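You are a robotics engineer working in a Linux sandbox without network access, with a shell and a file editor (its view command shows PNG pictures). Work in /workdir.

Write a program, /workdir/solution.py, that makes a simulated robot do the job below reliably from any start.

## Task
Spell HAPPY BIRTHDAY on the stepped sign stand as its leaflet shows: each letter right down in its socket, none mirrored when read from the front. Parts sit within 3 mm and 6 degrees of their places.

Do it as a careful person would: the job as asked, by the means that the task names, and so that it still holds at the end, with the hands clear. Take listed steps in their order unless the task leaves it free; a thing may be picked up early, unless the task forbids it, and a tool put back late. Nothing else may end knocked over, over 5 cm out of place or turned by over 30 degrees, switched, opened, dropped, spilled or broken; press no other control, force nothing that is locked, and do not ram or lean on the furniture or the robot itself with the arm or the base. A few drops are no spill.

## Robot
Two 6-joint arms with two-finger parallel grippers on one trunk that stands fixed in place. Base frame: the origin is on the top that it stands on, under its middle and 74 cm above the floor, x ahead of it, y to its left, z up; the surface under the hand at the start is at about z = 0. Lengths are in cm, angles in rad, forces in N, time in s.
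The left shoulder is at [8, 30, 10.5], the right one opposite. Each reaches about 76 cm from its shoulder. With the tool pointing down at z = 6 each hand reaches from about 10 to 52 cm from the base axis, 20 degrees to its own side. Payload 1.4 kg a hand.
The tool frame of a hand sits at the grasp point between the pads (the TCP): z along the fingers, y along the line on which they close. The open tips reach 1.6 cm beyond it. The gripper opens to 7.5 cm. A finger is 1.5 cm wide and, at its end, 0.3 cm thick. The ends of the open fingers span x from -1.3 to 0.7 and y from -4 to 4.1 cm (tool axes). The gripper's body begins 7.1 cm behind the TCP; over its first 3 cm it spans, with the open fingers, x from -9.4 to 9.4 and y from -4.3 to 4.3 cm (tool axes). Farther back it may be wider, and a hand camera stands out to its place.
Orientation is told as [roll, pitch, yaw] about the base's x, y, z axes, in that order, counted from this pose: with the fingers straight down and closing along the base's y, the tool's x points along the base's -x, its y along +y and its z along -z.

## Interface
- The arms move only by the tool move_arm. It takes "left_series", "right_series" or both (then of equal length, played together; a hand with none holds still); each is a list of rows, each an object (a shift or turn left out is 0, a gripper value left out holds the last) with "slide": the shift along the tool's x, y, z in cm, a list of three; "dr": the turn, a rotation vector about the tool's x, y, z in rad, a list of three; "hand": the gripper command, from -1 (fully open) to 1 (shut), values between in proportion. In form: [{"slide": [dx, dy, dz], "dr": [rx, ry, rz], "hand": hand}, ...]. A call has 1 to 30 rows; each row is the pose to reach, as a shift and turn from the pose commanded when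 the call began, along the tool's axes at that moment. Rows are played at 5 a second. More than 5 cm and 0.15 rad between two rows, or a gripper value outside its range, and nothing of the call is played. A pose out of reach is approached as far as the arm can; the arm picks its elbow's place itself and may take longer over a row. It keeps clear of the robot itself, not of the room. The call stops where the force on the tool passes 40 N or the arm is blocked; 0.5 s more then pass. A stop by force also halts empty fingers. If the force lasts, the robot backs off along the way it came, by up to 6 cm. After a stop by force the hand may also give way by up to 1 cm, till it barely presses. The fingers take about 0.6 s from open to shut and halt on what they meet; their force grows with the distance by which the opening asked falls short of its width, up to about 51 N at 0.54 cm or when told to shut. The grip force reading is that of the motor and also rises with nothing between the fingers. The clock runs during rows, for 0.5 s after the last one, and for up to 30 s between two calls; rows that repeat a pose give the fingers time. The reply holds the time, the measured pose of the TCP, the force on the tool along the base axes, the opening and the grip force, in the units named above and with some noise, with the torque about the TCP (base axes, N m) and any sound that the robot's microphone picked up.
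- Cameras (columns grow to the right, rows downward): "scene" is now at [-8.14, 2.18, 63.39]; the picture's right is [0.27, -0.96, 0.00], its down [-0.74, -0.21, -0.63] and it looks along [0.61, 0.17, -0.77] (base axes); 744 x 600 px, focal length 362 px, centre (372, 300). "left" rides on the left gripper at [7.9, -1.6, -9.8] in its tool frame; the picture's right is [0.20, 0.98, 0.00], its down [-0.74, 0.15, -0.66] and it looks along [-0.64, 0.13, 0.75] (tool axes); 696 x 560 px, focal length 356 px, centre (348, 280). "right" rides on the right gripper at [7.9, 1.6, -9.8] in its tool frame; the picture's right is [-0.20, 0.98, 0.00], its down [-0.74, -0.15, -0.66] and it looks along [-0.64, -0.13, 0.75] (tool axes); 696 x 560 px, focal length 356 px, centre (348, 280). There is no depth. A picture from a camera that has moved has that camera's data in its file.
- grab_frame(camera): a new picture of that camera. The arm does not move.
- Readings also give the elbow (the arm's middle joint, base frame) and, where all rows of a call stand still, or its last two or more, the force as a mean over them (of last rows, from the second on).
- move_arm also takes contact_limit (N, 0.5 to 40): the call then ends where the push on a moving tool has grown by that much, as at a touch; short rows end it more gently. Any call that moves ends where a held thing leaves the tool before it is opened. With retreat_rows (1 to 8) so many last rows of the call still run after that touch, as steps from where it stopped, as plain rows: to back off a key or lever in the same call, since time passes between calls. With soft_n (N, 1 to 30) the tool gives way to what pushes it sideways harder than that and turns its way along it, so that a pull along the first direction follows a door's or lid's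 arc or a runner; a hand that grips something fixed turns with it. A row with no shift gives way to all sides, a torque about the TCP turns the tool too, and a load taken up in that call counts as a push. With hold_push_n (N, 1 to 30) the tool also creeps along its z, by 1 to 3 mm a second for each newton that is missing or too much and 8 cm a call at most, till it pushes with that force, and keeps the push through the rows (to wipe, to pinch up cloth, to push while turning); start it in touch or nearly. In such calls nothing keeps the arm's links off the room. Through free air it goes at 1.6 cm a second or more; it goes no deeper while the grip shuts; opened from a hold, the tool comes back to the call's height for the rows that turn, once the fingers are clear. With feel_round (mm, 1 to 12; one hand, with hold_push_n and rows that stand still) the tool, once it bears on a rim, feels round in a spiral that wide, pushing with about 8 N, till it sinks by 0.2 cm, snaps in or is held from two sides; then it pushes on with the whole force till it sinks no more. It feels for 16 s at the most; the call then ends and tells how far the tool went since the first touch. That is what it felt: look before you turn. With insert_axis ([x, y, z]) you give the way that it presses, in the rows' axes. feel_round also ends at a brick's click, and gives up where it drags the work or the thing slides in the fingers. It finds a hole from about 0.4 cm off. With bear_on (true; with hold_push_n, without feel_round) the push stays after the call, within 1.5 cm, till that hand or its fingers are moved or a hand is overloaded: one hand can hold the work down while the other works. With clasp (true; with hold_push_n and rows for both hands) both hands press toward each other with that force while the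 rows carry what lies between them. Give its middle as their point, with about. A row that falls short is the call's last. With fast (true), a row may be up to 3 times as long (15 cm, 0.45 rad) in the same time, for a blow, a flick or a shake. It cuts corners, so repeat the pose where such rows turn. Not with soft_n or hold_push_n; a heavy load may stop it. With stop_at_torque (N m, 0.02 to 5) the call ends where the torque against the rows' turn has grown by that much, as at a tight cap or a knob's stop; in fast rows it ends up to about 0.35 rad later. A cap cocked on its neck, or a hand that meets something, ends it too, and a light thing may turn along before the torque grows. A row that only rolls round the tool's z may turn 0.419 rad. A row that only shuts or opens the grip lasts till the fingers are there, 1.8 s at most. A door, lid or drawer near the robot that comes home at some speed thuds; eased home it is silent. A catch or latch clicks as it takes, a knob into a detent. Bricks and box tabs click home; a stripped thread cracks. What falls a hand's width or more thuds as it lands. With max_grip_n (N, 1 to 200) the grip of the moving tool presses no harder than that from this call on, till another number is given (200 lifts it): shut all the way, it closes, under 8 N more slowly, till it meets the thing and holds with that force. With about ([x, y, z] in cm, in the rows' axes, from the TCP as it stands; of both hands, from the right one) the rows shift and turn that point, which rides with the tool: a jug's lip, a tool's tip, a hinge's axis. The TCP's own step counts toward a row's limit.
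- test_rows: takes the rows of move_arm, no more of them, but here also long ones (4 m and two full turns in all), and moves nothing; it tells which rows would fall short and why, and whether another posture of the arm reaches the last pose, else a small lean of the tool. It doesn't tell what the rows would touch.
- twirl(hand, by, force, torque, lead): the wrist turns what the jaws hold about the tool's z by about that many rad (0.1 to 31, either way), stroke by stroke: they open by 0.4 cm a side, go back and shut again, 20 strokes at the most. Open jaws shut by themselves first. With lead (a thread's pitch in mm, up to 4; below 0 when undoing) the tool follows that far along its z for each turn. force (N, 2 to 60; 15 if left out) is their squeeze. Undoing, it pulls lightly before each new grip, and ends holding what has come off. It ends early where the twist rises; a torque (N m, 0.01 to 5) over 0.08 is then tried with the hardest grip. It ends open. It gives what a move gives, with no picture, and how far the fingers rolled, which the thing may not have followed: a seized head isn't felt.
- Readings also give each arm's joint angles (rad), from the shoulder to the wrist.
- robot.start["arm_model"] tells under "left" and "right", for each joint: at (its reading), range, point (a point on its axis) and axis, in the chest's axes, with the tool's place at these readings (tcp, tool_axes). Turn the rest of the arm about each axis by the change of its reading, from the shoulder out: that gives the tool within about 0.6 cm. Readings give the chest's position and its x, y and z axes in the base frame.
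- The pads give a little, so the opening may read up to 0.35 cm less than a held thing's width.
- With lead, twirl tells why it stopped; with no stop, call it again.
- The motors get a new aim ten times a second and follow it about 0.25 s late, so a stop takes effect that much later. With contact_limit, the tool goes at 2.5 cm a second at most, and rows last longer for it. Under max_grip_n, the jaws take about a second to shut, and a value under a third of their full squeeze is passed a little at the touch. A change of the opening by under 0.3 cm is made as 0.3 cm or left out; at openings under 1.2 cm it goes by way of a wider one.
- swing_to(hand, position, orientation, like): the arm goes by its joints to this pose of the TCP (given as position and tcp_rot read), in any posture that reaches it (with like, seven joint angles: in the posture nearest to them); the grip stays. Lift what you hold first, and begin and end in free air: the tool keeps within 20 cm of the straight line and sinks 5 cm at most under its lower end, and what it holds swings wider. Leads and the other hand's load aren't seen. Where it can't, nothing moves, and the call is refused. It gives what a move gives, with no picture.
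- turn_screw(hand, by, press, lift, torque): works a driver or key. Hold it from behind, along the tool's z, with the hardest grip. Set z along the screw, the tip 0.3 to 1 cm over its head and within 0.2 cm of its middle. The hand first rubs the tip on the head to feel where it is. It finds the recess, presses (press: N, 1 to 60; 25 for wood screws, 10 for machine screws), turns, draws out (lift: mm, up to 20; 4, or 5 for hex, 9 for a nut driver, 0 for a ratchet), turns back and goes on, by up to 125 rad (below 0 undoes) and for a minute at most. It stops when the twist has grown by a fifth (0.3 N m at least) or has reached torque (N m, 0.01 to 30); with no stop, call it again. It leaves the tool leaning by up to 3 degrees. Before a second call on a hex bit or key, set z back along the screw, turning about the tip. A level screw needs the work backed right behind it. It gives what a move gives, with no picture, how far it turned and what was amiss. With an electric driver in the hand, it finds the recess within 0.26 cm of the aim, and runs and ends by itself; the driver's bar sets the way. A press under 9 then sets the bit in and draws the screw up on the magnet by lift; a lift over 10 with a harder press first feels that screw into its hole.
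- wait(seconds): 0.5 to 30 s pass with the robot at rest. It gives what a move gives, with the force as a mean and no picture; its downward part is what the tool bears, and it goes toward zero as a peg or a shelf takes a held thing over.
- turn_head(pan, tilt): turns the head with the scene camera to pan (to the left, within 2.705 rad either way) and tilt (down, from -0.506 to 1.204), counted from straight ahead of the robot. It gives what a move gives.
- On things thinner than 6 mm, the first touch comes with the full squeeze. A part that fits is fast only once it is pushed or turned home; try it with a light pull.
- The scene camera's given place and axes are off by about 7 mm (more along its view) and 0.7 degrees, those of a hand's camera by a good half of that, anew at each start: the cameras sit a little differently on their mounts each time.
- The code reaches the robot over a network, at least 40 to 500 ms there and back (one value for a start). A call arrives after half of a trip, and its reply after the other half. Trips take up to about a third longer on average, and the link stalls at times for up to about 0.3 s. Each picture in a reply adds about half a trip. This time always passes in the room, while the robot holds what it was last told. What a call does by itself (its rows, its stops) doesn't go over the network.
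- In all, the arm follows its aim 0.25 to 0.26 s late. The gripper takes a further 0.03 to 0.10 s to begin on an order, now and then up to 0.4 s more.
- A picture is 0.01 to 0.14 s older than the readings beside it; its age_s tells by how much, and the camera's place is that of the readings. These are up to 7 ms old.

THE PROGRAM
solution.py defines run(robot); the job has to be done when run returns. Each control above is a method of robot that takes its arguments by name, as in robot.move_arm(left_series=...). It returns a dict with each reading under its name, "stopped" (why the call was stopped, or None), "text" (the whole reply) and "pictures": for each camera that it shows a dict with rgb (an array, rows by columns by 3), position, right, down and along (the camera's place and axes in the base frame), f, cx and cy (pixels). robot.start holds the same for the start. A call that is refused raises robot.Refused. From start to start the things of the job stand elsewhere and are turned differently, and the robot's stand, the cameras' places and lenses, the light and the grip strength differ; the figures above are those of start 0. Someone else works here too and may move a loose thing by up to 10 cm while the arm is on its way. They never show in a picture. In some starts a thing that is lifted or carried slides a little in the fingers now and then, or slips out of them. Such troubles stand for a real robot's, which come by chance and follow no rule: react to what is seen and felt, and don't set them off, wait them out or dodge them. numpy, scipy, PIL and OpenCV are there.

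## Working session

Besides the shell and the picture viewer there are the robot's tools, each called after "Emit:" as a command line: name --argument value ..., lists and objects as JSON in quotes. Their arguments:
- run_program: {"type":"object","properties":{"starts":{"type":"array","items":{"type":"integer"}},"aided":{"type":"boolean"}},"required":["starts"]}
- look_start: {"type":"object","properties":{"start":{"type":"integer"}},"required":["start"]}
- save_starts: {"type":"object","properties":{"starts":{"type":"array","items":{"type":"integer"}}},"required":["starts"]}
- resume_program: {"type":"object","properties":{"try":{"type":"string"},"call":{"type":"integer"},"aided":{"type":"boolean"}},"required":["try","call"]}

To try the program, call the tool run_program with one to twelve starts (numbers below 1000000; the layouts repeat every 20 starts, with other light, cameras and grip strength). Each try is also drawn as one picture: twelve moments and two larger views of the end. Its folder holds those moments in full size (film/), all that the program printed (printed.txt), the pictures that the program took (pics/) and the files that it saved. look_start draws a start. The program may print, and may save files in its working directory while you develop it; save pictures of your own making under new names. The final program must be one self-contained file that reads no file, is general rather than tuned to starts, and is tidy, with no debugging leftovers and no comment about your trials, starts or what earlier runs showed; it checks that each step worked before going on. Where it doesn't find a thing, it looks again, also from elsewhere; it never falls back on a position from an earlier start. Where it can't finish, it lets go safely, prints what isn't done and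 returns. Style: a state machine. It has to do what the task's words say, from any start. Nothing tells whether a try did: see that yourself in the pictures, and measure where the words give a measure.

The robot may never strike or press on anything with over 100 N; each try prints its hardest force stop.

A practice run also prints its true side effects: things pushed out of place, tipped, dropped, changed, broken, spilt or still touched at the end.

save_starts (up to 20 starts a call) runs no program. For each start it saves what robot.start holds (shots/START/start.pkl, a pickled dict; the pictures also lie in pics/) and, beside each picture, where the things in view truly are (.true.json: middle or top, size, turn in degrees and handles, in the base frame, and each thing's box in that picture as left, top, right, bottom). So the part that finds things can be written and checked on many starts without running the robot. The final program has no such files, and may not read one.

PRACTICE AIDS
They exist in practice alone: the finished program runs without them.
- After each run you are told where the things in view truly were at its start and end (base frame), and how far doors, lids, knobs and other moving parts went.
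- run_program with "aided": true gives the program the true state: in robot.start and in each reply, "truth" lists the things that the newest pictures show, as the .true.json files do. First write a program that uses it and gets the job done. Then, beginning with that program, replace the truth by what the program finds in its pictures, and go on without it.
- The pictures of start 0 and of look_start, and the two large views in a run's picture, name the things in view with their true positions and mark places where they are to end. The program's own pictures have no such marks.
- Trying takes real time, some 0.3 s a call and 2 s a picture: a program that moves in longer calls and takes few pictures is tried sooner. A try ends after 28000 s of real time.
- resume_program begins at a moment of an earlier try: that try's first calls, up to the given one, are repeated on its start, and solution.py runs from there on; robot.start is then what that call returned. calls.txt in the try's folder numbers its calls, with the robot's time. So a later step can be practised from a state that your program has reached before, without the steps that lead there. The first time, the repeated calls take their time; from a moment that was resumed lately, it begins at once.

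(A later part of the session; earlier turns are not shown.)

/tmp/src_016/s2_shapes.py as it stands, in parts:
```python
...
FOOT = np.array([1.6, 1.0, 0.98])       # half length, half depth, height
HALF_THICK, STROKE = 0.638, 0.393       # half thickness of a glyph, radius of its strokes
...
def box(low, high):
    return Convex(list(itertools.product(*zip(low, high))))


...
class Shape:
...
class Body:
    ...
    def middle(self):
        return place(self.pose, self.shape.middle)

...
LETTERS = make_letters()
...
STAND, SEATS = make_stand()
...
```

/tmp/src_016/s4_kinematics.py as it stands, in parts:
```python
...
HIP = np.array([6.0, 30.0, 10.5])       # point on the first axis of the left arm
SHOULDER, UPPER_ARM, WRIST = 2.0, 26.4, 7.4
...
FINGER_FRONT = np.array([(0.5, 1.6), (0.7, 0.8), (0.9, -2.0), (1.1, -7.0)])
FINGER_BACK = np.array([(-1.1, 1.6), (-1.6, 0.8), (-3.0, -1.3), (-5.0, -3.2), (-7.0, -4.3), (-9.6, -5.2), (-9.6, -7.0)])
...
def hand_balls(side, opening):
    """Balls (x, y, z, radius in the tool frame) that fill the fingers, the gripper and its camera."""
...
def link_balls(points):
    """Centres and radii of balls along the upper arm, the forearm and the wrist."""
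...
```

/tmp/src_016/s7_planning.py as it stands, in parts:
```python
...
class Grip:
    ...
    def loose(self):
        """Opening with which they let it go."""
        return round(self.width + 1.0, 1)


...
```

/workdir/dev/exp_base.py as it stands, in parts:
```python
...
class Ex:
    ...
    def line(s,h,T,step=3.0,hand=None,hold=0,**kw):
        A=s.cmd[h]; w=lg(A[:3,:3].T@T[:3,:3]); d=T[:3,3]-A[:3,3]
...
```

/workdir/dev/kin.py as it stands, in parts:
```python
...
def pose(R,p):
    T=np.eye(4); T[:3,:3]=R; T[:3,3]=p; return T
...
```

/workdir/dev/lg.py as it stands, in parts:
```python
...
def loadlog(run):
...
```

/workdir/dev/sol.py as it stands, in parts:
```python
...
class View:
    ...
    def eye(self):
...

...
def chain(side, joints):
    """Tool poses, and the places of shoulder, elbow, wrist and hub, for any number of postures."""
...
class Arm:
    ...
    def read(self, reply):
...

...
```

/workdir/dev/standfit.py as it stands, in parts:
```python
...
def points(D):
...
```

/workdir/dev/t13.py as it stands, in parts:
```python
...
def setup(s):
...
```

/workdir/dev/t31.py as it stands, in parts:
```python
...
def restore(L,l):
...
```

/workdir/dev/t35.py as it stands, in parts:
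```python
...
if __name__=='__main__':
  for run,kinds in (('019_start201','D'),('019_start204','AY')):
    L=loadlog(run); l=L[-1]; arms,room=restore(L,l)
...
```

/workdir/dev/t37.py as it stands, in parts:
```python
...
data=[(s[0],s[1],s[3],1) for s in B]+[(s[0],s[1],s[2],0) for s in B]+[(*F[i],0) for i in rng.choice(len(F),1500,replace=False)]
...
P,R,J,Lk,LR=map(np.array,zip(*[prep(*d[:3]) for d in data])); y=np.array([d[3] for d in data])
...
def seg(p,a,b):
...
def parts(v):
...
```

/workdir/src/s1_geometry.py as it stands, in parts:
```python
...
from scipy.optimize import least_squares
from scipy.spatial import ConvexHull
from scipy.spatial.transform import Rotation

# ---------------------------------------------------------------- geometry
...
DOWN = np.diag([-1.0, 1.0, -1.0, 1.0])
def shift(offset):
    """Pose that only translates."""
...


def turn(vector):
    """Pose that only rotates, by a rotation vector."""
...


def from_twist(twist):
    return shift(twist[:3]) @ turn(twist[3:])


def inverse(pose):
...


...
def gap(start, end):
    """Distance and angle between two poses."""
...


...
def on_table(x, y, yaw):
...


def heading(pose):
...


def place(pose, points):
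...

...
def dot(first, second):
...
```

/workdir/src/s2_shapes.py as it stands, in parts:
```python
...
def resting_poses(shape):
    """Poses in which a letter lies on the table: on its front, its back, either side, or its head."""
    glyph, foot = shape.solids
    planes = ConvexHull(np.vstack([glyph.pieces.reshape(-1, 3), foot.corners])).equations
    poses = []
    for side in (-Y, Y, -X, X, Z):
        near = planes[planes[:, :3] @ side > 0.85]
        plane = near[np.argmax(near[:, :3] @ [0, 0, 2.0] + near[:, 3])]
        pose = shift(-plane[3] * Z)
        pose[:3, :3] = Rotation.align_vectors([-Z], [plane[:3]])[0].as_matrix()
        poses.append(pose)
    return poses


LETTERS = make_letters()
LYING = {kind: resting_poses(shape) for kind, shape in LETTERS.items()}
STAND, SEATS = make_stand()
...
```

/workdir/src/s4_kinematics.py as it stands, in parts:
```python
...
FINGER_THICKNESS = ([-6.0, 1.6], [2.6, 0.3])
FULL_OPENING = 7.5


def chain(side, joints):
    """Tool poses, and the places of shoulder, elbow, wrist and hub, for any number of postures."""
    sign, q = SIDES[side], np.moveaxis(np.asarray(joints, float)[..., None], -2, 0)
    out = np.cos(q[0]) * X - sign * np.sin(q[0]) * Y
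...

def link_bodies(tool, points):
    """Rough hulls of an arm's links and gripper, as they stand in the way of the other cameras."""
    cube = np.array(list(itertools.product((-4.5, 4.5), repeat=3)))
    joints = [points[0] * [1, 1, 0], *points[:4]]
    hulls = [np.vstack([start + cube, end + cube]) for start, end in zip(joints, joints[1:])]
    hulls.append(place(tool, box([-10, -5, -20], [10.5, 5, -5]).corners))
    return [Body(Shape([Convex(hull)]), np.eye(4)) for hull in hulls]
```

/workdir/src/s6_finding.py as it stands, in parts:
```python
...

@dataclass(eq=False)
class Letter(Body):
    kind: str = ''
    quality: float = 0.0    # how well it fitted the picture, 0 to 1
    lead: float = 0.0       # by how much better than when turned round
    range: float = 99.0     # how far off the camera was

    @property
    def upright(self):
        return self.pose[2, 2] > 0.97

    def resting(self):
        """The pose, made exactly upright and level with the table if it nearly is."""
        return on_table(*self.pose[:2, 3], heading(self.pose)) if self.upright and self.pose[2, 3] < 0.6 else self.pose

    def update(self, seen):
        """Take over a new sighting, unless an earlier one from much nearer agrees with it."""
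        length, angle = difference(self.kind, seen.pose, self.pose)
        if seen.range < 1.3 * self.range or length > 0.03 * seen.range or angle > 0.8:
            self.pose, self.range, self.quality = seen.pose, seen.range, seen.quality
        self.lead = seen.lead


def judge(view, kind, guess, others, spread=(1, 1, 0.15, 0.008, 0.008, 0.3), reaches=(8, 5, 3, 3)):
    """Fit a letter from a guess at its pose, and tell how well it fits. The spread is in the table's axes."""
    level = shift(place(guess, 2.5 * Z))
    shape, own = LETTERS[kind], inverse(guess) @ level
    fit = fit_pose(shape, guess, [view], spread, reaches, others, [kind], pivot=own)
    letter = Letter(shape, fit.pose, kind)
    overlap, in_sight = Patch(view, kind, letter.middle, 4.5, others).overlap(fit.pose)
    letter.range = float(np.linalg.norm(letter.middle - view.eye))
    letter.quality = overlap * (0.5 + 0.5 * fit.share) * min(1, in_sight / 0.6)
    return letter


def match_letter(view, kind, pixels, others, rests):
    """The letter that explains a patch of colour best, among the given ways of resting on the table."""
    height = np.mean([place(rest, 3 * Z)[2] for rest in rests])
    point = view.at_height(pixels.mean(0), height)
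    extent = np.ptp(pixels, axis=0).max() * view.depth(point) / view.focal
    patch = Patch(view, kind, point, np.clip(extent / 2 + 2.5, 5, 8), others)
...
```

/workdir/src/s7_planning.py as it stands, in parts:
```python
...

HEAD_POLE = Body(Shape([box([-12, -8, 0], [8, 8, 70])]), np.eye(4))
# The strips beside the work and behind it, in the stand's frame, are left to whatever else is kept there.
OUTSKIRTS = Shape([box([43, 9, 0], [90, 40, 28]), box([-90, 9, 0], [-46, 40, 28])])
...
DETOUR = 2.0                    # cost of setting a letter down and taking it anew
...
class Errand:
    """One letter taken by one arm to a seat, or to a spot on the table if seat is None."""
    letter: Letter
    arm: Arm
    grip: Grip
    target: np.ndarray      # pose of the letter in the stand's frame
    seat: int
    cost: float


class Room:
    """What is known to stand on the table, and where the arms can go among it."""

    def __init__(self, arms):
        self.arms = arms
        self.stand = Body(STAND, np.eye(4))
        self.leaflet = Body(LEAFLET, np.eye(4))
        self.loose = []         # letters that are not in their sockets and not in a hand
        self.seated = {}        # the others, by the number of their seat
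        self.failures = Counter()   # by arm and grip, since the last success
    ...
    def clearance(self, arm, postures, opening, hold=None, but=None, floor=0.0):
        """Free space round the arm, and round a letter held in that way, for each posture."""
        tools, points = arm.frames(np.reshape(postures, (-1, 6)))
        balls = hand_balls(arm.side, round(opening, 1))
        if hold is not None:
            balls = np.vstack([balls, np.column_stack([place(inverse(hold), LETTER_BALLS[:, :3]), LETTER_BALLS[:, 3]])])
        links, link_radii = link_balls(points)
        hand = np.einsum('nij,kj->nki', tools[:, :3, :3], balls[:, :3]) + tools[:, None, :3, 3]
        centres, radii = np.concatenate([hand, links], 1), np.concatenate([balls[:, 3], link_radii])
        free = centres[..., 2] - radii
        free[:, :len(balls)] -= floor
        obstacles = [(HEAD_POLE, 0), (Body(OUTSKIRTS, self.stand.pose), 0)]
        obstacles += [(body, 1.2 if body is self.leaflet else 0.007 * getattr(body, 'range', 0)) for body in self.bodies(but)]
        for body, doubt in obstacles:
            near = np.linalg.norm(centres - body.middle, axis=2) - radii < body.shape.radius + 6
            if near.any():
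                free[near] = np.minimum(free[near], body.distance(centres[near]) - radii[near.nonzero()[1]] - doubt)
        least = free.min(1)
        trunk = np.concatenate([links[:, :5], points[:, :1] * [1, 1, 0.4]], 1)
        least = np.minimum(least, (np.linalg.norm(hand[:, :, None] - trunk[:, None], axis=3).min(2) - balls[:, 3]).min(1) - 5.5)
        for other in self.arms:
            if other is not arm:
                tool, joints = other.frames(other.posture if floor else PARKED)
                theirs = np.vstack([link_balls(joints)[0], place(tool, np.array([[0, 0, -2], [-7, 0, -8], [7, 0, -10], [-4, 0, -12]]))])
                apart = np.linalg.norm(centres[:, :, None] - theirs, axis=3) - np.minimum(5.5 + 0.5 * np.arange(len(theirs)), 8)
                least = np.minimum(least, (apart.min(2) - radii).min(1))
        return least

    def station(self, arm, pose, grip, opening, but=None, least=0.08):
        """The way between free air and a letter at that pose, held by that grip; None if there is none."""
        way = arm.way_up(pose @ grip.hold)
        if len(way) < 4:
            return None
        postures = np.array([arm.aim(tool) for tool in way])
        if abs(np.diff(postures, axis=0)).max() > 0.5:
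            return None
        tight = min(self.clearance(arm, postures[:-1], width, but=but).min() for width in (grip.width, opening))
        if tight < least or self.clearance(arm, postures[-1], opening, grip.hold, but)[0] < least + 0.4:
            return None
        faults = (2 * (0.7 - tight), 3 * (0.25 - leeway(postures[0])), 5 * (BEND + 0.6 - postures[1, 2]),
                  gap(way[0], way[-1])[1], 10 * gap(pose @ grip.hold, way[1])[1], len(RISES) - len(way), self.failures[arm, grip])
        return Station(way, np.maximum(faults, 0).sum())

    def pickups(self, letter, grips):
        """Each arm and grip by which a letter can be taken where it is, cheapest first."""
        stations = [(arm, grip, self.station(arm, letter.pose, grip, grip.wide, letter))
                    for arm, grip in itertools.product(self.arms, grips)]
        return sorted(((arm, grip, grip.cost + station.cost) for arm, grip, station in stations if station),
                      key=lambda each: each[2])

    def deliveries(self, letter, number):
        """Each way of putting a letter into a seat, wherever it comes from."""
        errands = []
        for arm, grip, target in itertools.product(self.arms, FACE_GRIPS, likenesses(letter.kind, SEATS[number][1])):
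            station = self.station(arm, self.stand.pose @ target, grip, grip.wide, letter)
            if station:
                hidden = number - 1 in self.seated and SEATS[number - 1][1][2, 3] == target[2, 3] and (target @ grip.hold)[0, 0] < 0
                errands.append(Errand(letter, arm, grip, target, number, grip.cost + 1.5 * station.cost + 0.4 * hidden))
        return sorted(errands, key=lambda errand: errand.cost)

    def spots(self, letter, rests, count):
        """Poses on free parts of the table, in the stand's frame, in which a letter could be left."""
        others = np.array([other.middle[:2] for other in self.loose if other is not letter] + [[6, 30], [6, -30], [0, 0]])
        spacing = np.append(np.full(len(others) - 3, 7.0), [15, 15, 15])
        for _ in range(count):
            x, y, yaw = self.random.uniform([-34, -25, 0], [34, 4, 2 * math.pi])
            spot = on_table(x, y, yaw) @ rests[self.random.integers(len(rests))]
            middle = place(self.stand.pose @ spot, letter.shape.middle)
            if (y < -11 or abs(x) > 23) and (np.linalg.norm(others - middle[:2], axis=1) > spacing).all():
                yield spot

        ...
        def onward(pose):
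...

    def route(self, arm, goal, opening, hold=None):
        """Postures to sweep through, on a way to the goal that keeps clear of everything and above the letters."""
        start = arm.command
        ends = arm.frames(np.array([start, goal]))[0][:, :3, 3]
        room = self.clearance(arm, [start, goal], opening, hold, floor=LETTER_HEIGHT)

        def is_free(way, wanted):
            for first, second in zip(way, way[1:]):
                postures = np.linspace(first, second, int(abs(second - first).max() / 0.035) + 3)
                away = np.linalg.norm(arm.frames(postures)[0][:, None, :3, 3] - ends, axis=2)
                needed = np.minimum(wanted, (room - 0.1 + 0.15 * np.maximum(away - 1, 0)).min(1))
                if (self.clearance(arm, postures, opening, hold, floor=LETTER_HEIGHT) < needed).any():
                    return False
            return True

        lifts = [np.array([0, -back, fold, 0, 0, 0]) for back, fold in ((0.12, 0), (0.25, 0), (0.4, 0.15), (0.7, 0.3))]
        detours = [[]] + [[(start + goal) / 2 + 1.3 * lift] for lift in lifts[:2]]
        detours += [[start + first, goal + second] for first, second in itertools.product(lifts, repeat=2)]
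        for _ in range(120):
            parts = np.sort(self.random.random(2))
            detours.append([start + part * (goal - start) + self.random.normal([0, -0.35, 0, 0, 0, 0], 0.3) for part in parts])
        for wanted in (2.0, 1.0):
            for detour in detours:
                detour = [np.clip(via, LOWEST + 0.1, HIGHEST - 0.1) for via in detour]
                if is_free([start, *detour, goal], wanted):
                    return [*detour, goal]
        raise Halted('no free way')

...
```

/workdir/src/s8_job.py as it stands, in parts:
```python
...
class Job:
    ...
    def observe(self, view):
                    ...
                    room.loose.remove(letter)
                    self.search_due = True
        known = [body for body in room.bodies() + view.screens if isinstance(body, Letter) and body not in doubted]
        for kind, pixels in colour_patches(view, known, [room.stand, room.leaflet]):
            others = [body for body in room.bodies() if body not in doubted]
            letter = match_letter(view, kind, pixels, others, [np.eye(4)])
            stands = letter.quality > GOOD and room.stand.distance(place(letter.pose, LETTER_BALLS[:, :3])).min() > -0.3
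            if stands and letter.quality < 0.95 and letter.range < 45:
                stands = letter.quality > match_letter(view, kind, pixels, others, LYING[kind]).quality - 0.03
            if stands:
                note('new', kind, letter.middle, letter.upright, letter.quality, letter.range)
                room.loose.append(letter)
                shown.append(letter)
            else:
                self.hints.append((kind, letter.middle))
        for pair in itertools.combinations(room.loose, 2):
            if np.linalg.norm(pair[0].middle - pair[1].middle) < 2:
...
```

```bash
cd /workdir/dev; cat > t38.py <<'EOF'
from t37 import *
v=np.array([0.4,1.4,-1.3,-1.7,8.4,6.35,4.58,-7.25,3.06]); d=parts(v); m=d.min(0)
im=np.full((900,1500,3),255,np.uint8)
def dotp(p,col,r=2):
    cv2.circle(im,(int(700-p[1]*14),int(420-p[0]*14)),r,col,-1); cv2.circle(im,(int(700-p[1]*14),int(890-p[2]*14)),r,col,-1)
for i in np.nonzero(y==0)[0]:
    low=P[i][:110]; low=low[(low[:,2]<7)]
    for p in low[::5]: dotp(p,(200,200,200),1)
for i in np.nonzero((y==1)&(m>1.5))[0]:
    low=P[i][:110]; k=low[:,2].argmin()
    if low[k,2]<9: dotp(low[k],(0,0,255),3)
    else: print('high',d[:,i],data[i][2],P[i][7].round(1))
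for c,r in (((4.3,30),6.35),((4.3,-30),6.35),((-7.25,0),3),((0,0),1)): cv2.circle(im,(int(700-c[1]*14),int(420-c[0]*14)),int(r*14),(255,0,0),1)
for x in (0,10,20): cv2.line(im,(0,420-14*x),(1500,420-14*x),(0,160,0),1)
cv2.line(im,(0,890),(1500,890),(0,160,0),1); cv2.line(im,(0,820),(1500,820),(0,160,0),1)
cv2.imwrite('../view/a.png',im)
EOF
python t38.py | head -40
```

```text
high [21.571 17.991  1.55 ] [ 1.564 -0.014  1.804  1.042  1.305 -1.07 ] [ 5.1 -4.5 12.6]
high [21.388 17.225  2.649] [ 1.387  0.001  1.917  1.026  0.577 -1.643] [-1.2 -4.7 14.8]
high [15.574 12.493  3.391] [1.592 0.053 1.82  0.969 1.457 0.068] [ 4.5 -2.7  9.7]
high [14.507 13.606  3.3  ] [ 1.414 -0.472  2.315  0.715  0.729 -1.262] [-0.3 -0.1 15.1]
high [22.937 17.125  1.743] [1.534 0.169 1.585 1.295 1.397 0.785] [ 0.6 -2.8 13.2]
high [11.258 10.304  2.924] [ 1.479 -0.633  2.44   0.328  1.021 -0.474] [-0.6  0.2 16.4]
high [12.876 12.479  2.298] [ 1.605 -0.404  2.39   0.192  1.393 -0.122] [ 0.5 -4.9 13.1]
high [16.537 10.203  1.776] [ 1.685  0.164  1.665  1.226  1.57  -0.241] [ 1.   0.6 10.2]
high [16.66  14.831  1.59 ] [ 1.523 -0.687  2.451  0.112  0.969 -0.737] [-2.5 -1.3 21.2]
high [23.57  18.556  1.988] [ 1.468  0.034  1.855  0.906  0.964 -1.398] [ 1.5 -4.  11.2]
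high [8.592 5.225 1.584] [-1.059 -1.409  1.978  1.298  1.603  0.079] [11.7 35.7 28. ]
```

View /workdir/view/a.png

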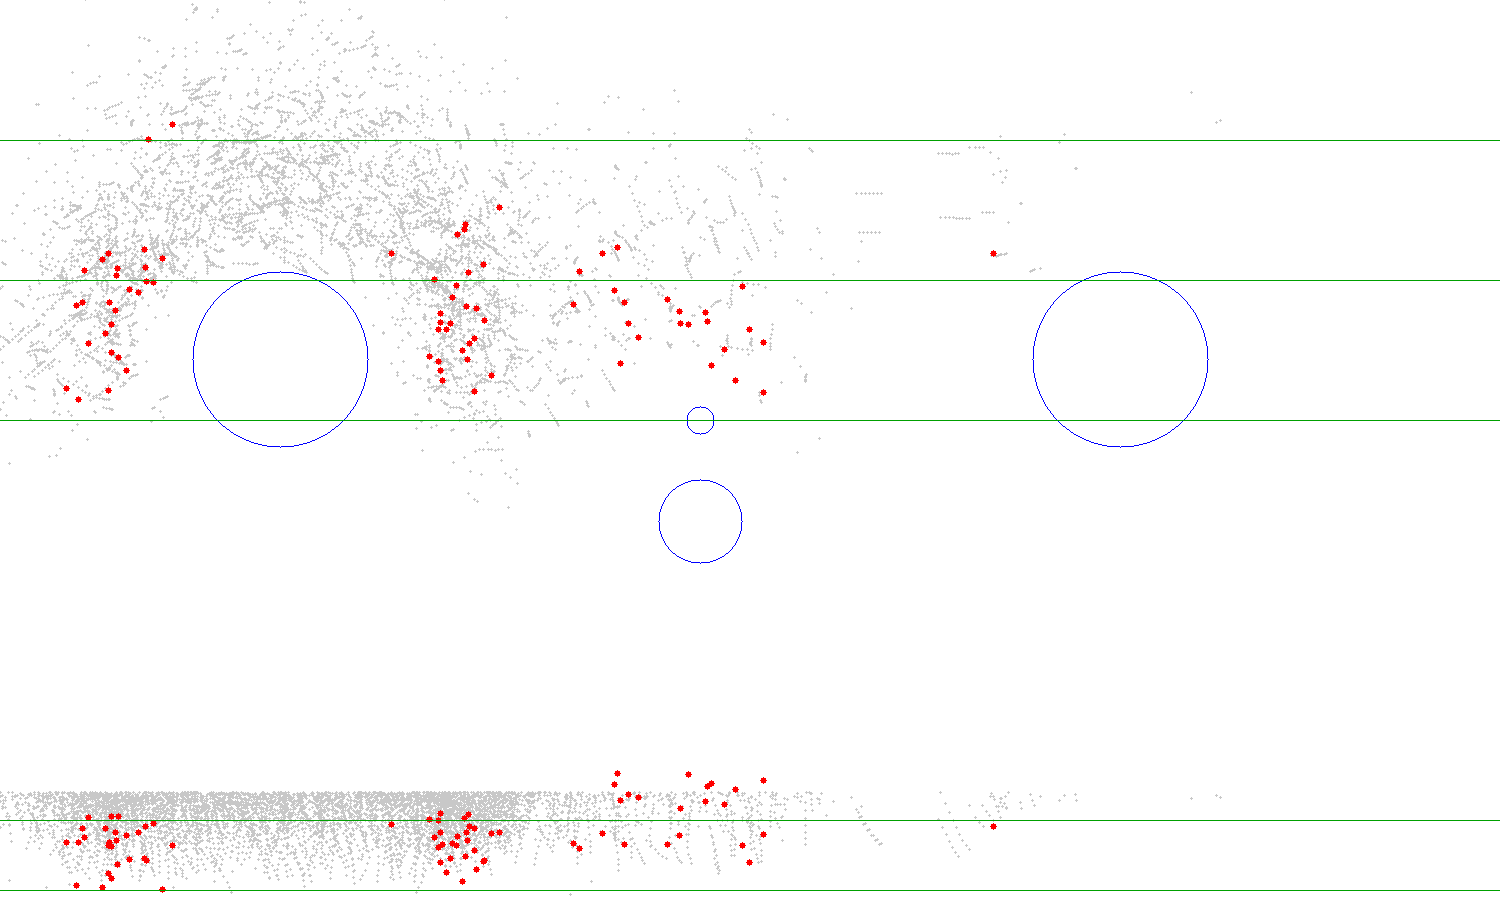

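```bash
cd /workdir/dev; cat > t39.py <<'EOF'
from t37 import *
from scipy.optimize import least_squares
P=P.astype(np.float32); A=np.concatenate([P,Lk],1).astype(np.float32); UP=seg(P,J[:,:1],J[:,1:2])-R
def boxd(p,lo,hi):
    q=np.maximum(lo-p,p-hi); return np.linalg.norm(np.maximum(q,0),axis=-1)+np.minimum(q.max(-1),0)
f32=lambda *a: np.array(a,np.float32)
def parts(v):
    off=np.array([0,*v[:3]])[grp]; r=R+off
    base=(seg(P,f32(6+v[3],30,-5.),f32(6+v[3],30,v[4]))-r-v[5]).min(1)
    up=(UP-off-v[6]).min(1)
    AR=np.concatenate([r,LR],1)
    pole=(seg(A,f32(v[7],0,0),f32(v[9],0,55.))-AR-v[8]).min(1)
    plate=(boxd(P,f32(-5,30-v[10],-5),f32(v[11],30+v[10],v[12]))-r-v[13]).min(1)
    return np.array([base,up,pole,plate])
def res(v):
    d=parts(v).min(0); return np.append(np.sqrt(np.logaddexp(0,np.where(y,d,-d)/0.3)+1e-3),0.05*(v-v0))
v0=np.array([0.4,1.4,-1.3,-1,8.4,5.5,4.58,0,4,-9,10,10,1,2])
if __name__=='__main__':
  v=least_squares(res,v0,loss='soft_l1',diff_step=None,x_scale=1,max_nfev=40,jac=lambda v:np.array([(res(v+0.05*e)-res(v-0.05*e))/0.1 for e in np.eye(len(v))]).T).x; print(v)
  d=parts(v); w=d.argmin(0); m=d.min(0)
  for k in range(4): print(k,'blocked',(w[y==1]==k).sum(),np.percentile(m[(y==1)&(w==k)],[5,50,90,97,100]),'free',np.percentile(m[(y==0)&(w==k)],[0,1,5,50]))
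  r=R+np.array([0,*v[:3]])[grp]; g=grp[(UP-np.array([0,*v[:3]])[grp]).argmin(1)]
  for k in range(4): print('upper by group',k,((w==1)&(y==1)&(g==k)).sum(),np.percentile(m[(w==1)&(y==1)&(g==k)],[5,50,90,100]) if ((w==1)&(y==1)&(g==k)).any() else '')
  for i in np.argsort(-m*y)[:10]: print(data[i][0],d[:,i],data[i][2],chain(data[i][0],data[i][2])[0][:3,3])
EOF
time python t39.py
```

```text
[ -0.08    0.462  -1.451  -1.659   8.323   6.581   4.617   4.322   2.028 -17.099   9.12    7.974   3.993   1.817]
0 blocked 30 [-1.331 -0.412  0.37   0.592  0.937] free [-0.635 -0.599 -0.475  0.406]
1 blocked 427 [-0.994 -0.315  0.348  0.681  1.02 ] free [-0.834 -0.476 -0.08   4.492]
2 blocked 107 [-2.171 -0.625  0.365  0.711 10.298] free [-1.075 -0.44  -0.011  5.815]
3 blocked 152 [-1.594 -0.428  0.174  0.338  0.895] free [-2.597 -1.037 -0.324  0.921]
upper by group 0 200 [-0.872 -0.356  0.124  0.857]
upper by group 1 64 [-0.931 -0.383  0.376  1.016]
upper by group 2 1 [-0.281 -0.281 -0.281 -0.281]
upper by group 3 162 [-1.076 -0.243  0.555  1.02 ]
right [40.612 17.948 10.298 36.627] [1.339 1.017 0.582 1.31  1.405 0.956] [11.808 22.057  6.527]
right [ 8.578  5.339  3.367 15.891] [-1.059 -1.409  1.978  1.298  1.603  0.079] [  8.675 -35.141  27.41 ]
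left [ 4.119  1.02  23.287  9.649] [ 0.532 -0.392  2.384  1.049  1.8   -0.318] [21.445 26.863  6.766]
right [ 1.592  1.016 22.065  4.256] [ 0.07  -0.518  2.582  1.051  1.737  0.476] [ 16.098 -30.062   2.891]
left [0.937 0.943 7.908 5.349] [-1.27  -0.86   2.489  1.15   0.844 -1.095] [17.585 39.872 10.606]
left [ 2.76   1.62  18.773  0.895] [ 0.355 -0.244  2.414  1.283  1.223  0.165] [11.404 21.227  6.895]
right [ 2.458  0.882 20.793  6.814] [-0.202 -1.243  2.588  0.896  2.055  0.529] [ 19.852 -38.737  12.958]
right [28.212 22.555  0.87  27.534] [ 1.716 -0.185  2.017  0.04   1.95   0.559] [ 3.604 14.031 25.328]
right [ 1.13   0.857 11.93   2.981] [ 1.494 -0.83   2.5    1.214  1.503 -1.989] [ 10.055 -14.862   8.865]
right [ 2.021  0.846 18.019  7.506] [ 0.759 -1.183  2.437  1.154  1.335 -0.646] [ 14.213 -20.411  13.512]
real	0m36.293s
user	0m37.840s
sys	0m0.132s
```

```bash
cd /workdir; cp -r src src_019; python - <<'EOF'
def sub(f,a,b):
    s=open(f).read(); assert s.count(a)==1,(f,a,s.count(a)); open(f,'w').write(s.replace(a,b))
def between(f,a,b,new):
    s=open(f).read(); i=s.index(a); j=s.index(b,i) if b else len(s); open(f,'w').write(s[:i]+new+s[j:])
sub('src/s1_geometry.py','from scipy.spatial import ConvexHull\n','from scipy.spatial import ConvexHull\nfrom scipy.spatial.distance import cdist\n')
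sub('src/s1_geometry.py','def from_twist(twist):','''def turn_about(point, vector):
    return shift(point) @ turn(vector) @ shift(-np.asarray(point))


def from_twist(twist):''')
sub('src/s4_kinematics.py','FULL_OPENING = 7.5\n','''FULL_OPENING = 7.5
# Balls (x, y, z, radius) of which the robot keeps its hands clear: the head's pole and the bases of the arms.
POLE_BALLS = np.array([(4.3 - 0.39 * z, 0, z, 2.3) for z in np.arange(0, 46, 2.5)] + [(1.5, 0, -6, 8), (-10, 0, 60, 12)])
BASE_BALLS = np.array([(x, side * (HIP[1] + y), z, radius) for side in (-1, 1) for x, y, z, radius in
                       [(4.3, 0, z, 6.6) for z in (0, 4, 8.3)] + [(x, y, 2.6, 3.3) for x in (2, 6.7) for y in (-7.8, -4, 4, 7.8)]])
''')
sub('src/s4_kinematics.py','def link_bodies(tool, points):','''def self_clearance(hand, radii, points):
    """Free space between an arm and the fixed parts of the robot, and between its hand and its upper arm."""
    def apart(centres, sizes, balls):
        distances = cdist(centres.reshape(-1, 3), balls[:, :3]) - balls[:, 3]
        return (distances.min(1).reshape(len(centres), -1) - sizes).min(1)

    offsets, upper_arm = hand - points[:, :1], points[:, 1:2] - points[:, :1]
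    along = np.clip(dot(offsets, upper_arm) / UPPER_ARM ** 2, 0, 1)
    folded = (np.linalg.norm(offsets - along[..., None] * upper_arm, axis=2) - radii).min(1) - 4.5
    return np.min([folded, apart(hand, radii, np.vstack([POLE_BALLS, BASE_BALLS])), apart(*link_balls(points), POLE_BALLS)], axis=0)


def link_bodies(tool, points):''')
sub('src/s2_shapes.py','''    """Poses in which a letter lies on the table: on its front, its back, either side, or its head."""''','''    """Poses in which a letter rests on the table: upright, on its front, its back, either side, or its head."""''')
sub('src/s2_shapes.py','    poses = []\n    for side in (-Y, Y, -X, X, Z):','    poses = [np.eye(4)]\n    for side in (-Y, Y, -X, X, Z):')
sub('src/s2_shapes.py','LYING = {','RESTS = {')
f='src/s7_planning.py'
sub(f,"HEAD_POLE = Body(Shape([box([-12, -8, 0], [8, 8, 70])]), np.eye(4))\n","")
between(f,'@dataclass(eq=False)\nclass Grip:','@dataclass\nclass Station:','''@dataclass(eq=False)
class Grip:
    """A way of holding a letter."""
    hold: np.ndarray        # pose of the tool in the letter's frame
    width: float            # of the letter between the pads
    cost: float
    skew: np.ndarray = field(default_factory=lambda: np.eye(4))     # how the closing fingers turn the letter

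    @property
    def wide(self):
        """Opening with which the fingers come down round the letter, and let it go."""
        return round(self.width + 1.5 + 2.5 * gap(np.eye(4), self.skew)[1], 1)


def make_grips(by_faces, heights, leans, pad, cost, back=0.0):
    """Grips on the faces of the glyph or on the ends of the foot, from either side.

    The point pad (tool x, z) lies at those heights on the letter's axis, or by back short of it.
    The leans, in degrees, lower the camera's side.
    """
    grips = []
    for height, half, lean in itertools.product(heights, (0, math.pi), np.radians(leans)):
        hold = (turn((half + (0 if by_faces else math.pi / 2)) * Z) @ shift([-back * math.sin(lean), 0, height])
                @ turn(-lean * Y) @ DOWN @ shift([-pad[0], 0, -pad[1]]))
        if not by_faces and abs(lean) < 0.7:
            tips = place(hold, np.array([(x, 0, z) for x, z in (FINGER_FRONT[0], FINGER_BACK[0])]))
            hold = shift((0.25 - tips[:, 2].min()) * Z) @ hold
        grips.append(Grip(hold, 2 * (HALF_THICK if by_faces else FOOT[0]), cost + 0.3 * (height > 3.5) + min(2.5 * (lean - 0.2) ** 2, 1)))
    return grips


FACE_GRIPS = make_grips(True, (3.4, 3.9), (-20, -10, 0, 10, 20, 28, 36), (-0.3, 0), 0)
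FOOT_GRIPS = make_grips(False, (0.6,), (-28, -14, 0, 14, 26, 36), (0, 1.2), 1)
# For letters that have fallen over, or stand where the hand can only get at them aslant.
ODD_GRIPS = (make_grips(True, (2.6, 3.9), (-90, -70, -58, -48, -40, -30, 44, 52, 60, 70, 90), (-0.3, 0.7), 1)
             + make_grips(False, (0.8,), (-140, -110, -95, -80, -66, -58, -51, 51, 58, 66, 80, 95, 110, 140), (-0.3, 1.2), 1, 0.35)
             + [replace(grip, cost=grip.cost + 1.5, skew=turn_about(3.9 * Z, skew))
                for grip in make_grips(True, (3.9,), (-36, -18, 0, 18, 36, 50), (-0.3, 0), 0)
                for skew in itertools.product((-0.25, 0, 0.25), [0], (-0.35, 0, 0.35)) if any(skew)])
# Tilts about an edge of the foot from which a letter that is let go drops back upright.
TILTS = [np.eye(4)] + [turn_about(way * edge, way * tilt) for way in (-1, 1)
                       for edge, tilt in ((-FOOT[1] * Y, 0.26 * X), (FOOT[0] * X, 0.2 * Y), (FOOT[0] * X, 0.4 * Y))]


''')
sub(f,'''    seat: int
    cost: float
''','''    seat: int
    cost: float
    tilt: np.ndarray = field(default_factory=lambda: np.eye(4))     # with which it is let go
''')
sub(f,"obstacles = [(HEAD_POLE, 0), (Body(OUTSKIRTS, self.stand.pose), 0)]","obstacles = [(Body(OUTSKIRTS, self.stand.pose), 0)]")
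sub(f,'''        least = free.min(1)
        trunk = np.concatenate([links[:, :5], points[:, :1] * [1, 1, 0.4]], 1)
        least = np.minimum(least, (np.linalg.norm(hand[:, :, None] - trunk[:, None], axis=3).min(2) - balls[:, 3]).min(1) - 5.5)
''','''        own = self_clearance(hand, balls[:, 3], points)
        least = np.minimum(free.min(1), np.maximum(0.4 * own, own - 1.0))
''')
sub(f,'''                apart = np.linalg.norm(centres[:, :, None] - theirs, axis=3) - np.minimum(5.5 + 0.5 * np.arange(len(theirs)), 8)
                least = np.minimum(least, (apart.min(2) - radii).min(1))''','''                apart = cdist(centres.reshape(-1, 3), theirs) - np.minimum(5.5 + 0.5 * np.arange(len(theirs)), 8)
                least = np.minimum(least, (apart.min(1).reshape(free.shape) - radii).min(1))''')
sub(f,"stations = [(arm, grip, self.station(arm, letter.pose, grip, grip.wide, letter))","stations = [(arm, grip, self.station(arm, letter.pose @ grip.skew, grip, letter))")
sub(f,"def station(self, arm, pose, grip, opening, but=None, least=0.08):","def station(self, arm, pose, grip, but=None, least=0.08):")
sub(f,"for width in (grip.width, opening))\n        if tight < least or self.clearance(arm, postures[-1], opening, grip.hold, but)[0] < least + 0.4:","for width in (grip.width, grip.wide))\n        if tight < least or self.clearance(arm, postures[-1], grip.wide, grip.hold, but)[0] < least + 0.4:")
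sub(f,"station = self.station(arm, self.stand.pose @ target, grip, grip.wide, letter)","station = self.station(arm, self.stand.pose @ target, grip, letter)")
between(f,'    def spots(self','    def route(self','''    def spots(self, letter, count=600):
        """Poses on free parts of the table, in the stand's frame, at which a letter could be left."""
        others = np.array([other.middle[:2] for other in self.loose if other is not letter] + [[6, 30], [6, -30], [0, 0]])
        spacing = np.append(np.full(len(others) - 3, 7.0), [16, 16, 15])
        for x, y, yaw in self.random.uniform([-34, -25, 0], [34, 4, 2 * math.pi], (count, 3)):
            point = place(self.stand.pose, np.array([x, y, 0]))
            if (y < -11 or abs(x) > 23) and (np.linalg.norm(others - point[:2], axis=1) > spacing).all():
                yield on_table(x, y, yaw)

    def relay(self, letter, pickups, lying=False, onward=None, least=0.08):
        """An errand to a spot on the table; onward tells the cost of going on from a pose, or None if it can't."""
        rests = [(rest, TILTS[0]) for rest in RESTS[letter.kind][1:5]] if lying else [(np.eye(4), tilt) for tilt in TILTS]
        ways = []
        for (arm, grip, cost), (rest, tilt) in itertools.product(pickups, rests):
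            balls = hand_balls(arm.side, grip.wide)
            above = (place(rest @ tilt @ grip.hold, balls[:, :3])[:, 2] - balls[:, 3]).min()
            if above > min(least, 0.08):
                ways.append((cost + 4 * gap(TILTS[0], tilt)[1] + 2 * max(0.7 - above, 0), arm, grip, rest, tilt))
        ways.sort(key=lambda way: way[0])
        errands = []
        for spot in self.spots(letter):
            for cost, arm, grip, rest, tilt in ways[:12]:
                station = self.station(arm, self.stand.pose @ spot @ rest @ tilt, grip, letter, least)
                if station:
                    further = onward(self.stand.pose @ spot @ rest) if onward else 0.0
                    if further is not None:
                        errands.append(Errand(letter, arm, grip, spot @ rest, None, DETOUR + cost + station.cost + further, tilt))
                    break
            if len(errands) == 8:
                break
        return cheapest(errands)

    def plan(self, letter, number):
        """The first errand on a letter's way to its seat, or None."""
        def cost_to_seat(pose):
            stations = ((errand, self.station(errand.arm, pose, errand.grip, letter, least=0.6)) for errand in deliveries[:16])
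            return next((errand.cost + station.cost for errand, station in stations if station), None)

        def cost_to_raise(pose):
            steep = [grip for grip in ODD_GRIPS if 0.5 < -grip.hold[2, 2] < 0.7 and grip.wide < grip.width + 1.6]
            return next((cost for _, _, cost in self.pickups(replace(letter, pose=pose), steep, letter)), None)

        deliveries = self.deliveries(letter, number)
        if not deliveries:
            return None
        pickups = self.pickups(letter, FACE_GRIPS + FOOT_GRIPS, letter)
        direct = cheapest(replace(errand, cost=errand.cost + cost - grip.cost) for errand in deliveries
                          for arm, grip, cost in pickups if errand.arm is arm and errand.grip is grip)
        if direct and direct.cost < deliveries[0].cost + DETOUR:
            return direct
        if not pickups or pickups[0][2] > 2:
            pickups += self.pickups(letter, ODD_GRIPS, letter)
        best = cheapest([direct, self.relay(letter, pickups, onward=cost_to_seat)])
        if best is None and letter.upright:
            best = self.relay(letter, pickups)
        return best or self.relay(letter, pickups, lying=True, onward=cost_to_raise)

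    def make_room(self, point, but=None):
        """An errand that takes the nearest letter that can be taken away from a point, or None."""
        near = [(np.linalg.norm(letter.middle - point), letter) for letter in self.loose if letter is not but]
        for distance, letter in sorted(near, key=lambda pair: pair[0]):
            if distance < 14:
                pickups = self.pickups(letter, FACE_GRIPS + FOOT_GRIPS + ODD_GRIPS, letter)
                errand = self.relay(letter, pickups, not letter.upright,
                                    lambda pose: 0.0 if np.linalg.norm(pose[:3, 3] - point) > 16 else None)
                if errand:
                    return errand
        return None

''')
sub(f,"    def pickups(self, letter, grips):","    def pickups(self, letter, grips, but):")
sub(f,"self.station(arm, letter.pose @ grip.skew, grip, letter))","self.station(arm, letter.pose @ grip.skew, grip, but))")
sub(f,"class Room:\n",'''def cheapest(errands):
    return min((errand for errand in errands if errand), key=lambda errand: errand.cost, default=None)


class Room:
''')
f='src/s6_finding.py'
between(f,'    def resting(self):','    def update(self','''    def resting(self):
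        """The pose, set exactly on the table if the letter nearly rests there."""
        for rest in RESTS[self.kind]:
            flat = self.pose @ inverse(rest)
            if flat[2, 2] > 0.985 and flat[2, 3] < 0.6:
                return on_table(*flat[:2, 3], heading(flat)) @ rest
        return self.pose

''')
EOF
sed -i 's/LYING\[kind\]/RESTS[kind][1:]/' src/s8_job.py
cd dev; python build.py; cat > t40.py <<'EOF'
from t31 import *
from t13 import setup
import time
ALL=FACE_GRIPS+FOOT_GRIPS+ODD_GRIPS
def chain_plan(room,letter,n,steps=5):
    out=[]
    for k in range(steps):
        e=room.plan(letter,n) or room.make_room(letter.middle,letter)
        if not e: out.append('!!!'); return out,False
        e.letter.pose=room.stand.pose@e.target
        out.append('%s%s%s%d:%.1f'%('' if e.letter is letter else 'clear'+e.letter.kind,'~' if e.seat is None else '',e.arm.side[0],ALL.index(e.grip),e.cost)+('' if e.letter.upright else 'L')+('t' if e.tilt[2,2]<.999 else ''))
        if e.seat is not None: return out,True
    return out,False
if __name__=='__main__':
  print(len(FACE_GRIPS),len(FOOT_GRIPS),len(ODD_GRIPS))
  for run,kinds in (('019_start201','D'),('019_start204','A')):
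    L=loadlog(run); l=L[-1]; arms,room=restore(L,l)
    for x in room.loose:
        if x.kind in kinds: t0=time.time(); print(run,x.kind,chain_plan(room,x,len(room.seated)),time.time()-t0)
  for s in range(20):
    arms,room=setup(s); out=[]; t0=time.time()
    for n,(kind,seat) in enumerate(SEATS):
        c=[l for l in room.loose if l.kind==kind]
        if c:
            e=cheapest(room.plan(l,n) for l in c); letter=e.letter if e else c[0]
            o,ok=chain_plan(room,letter,n); room.loose.remove(letter)
            if len(o)>1 or not ok or float(o[0].split(':')[1])>3: out.append(kind+'('+' '.join(o)+')')
        else: out.append(kind+'?')
        room.seated[n]=Letter(LETTERS[kind],room.seat(n),kind,1,1,20)
    print(s,' '.join(out),round(time.time()-t0),flush=True)
EOF
time python t40.py
```

```text
28 12 168
019_start201 D (['~r150:5.6', 'l17:1.4'], True) 1.4196345806121826
019_start204 A (['~l0:4.8', 'r17:1.0'], True) 1.2717399597167969
0 A? 13
1 D(~r150:5.6 l17:1.4) 17
2 P(~r10:2.7 l4:0.7) 15
3 D(~l9:3.3 r24:1.2) 14
4  15
5 A? 13
6 B(~r10:2.0 l10:0.0) 13
7 P(~r12:2.9 l4:0.7) 14
8 A? 14
9 P(~r11:2.8 l4:0.8) 16
10  14
11 P(~l68:5.0 l5:0.8) 16
12 H(~r143:5.2 l17:1.4) 17
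13 P(~l3:3.8 l6:1.2) P(~r79:4.7 r13:0.6) B(~r10:2.0 l10:0.0) Y(~l10:2.1 r11:0.1) 18
14  15
15 P(~l10:2.6 l4:0.6) 13
16 P(~r3:2.6 l4:0.6) 14
17 B(~r10:2.0 l10:0.0) 15
18  13
19 P(~r9:3.3 l4:0.7) 17
real	5m22.623s
user	5m21.072s
sys	0m0.718s
```

```bash
cd /workdir; ls; wc -l src/*; cat dev/build.py
```

```text
dev
pics
runs
shots
solution.py
src
src_019
start0
view
  100 src/s1_geometry.py
  246 src/s2_shapes.py
  159 src/s3_vision.py
  134 src/s4_kinematics.py
  265 src/s5_arm.py
  263 src/s6_finding.py
  282 src/s7_planning.py
  497 src/s8_job.py
 1946 total
import glob,sys
src=''.join(open(f).read() for f in sorted(glob.glob('/workdir/src/s[0-9]*.py')))
open('/workdir/dev/sol.py','w').write(src)
if len(sys.argv)>1:
    extra=''.join(open('/workdir/dev/'+f).read() for f in sys.argv[1:] if f!='final')
    open('/workdir/solution.py','w').write(src+extra)
```

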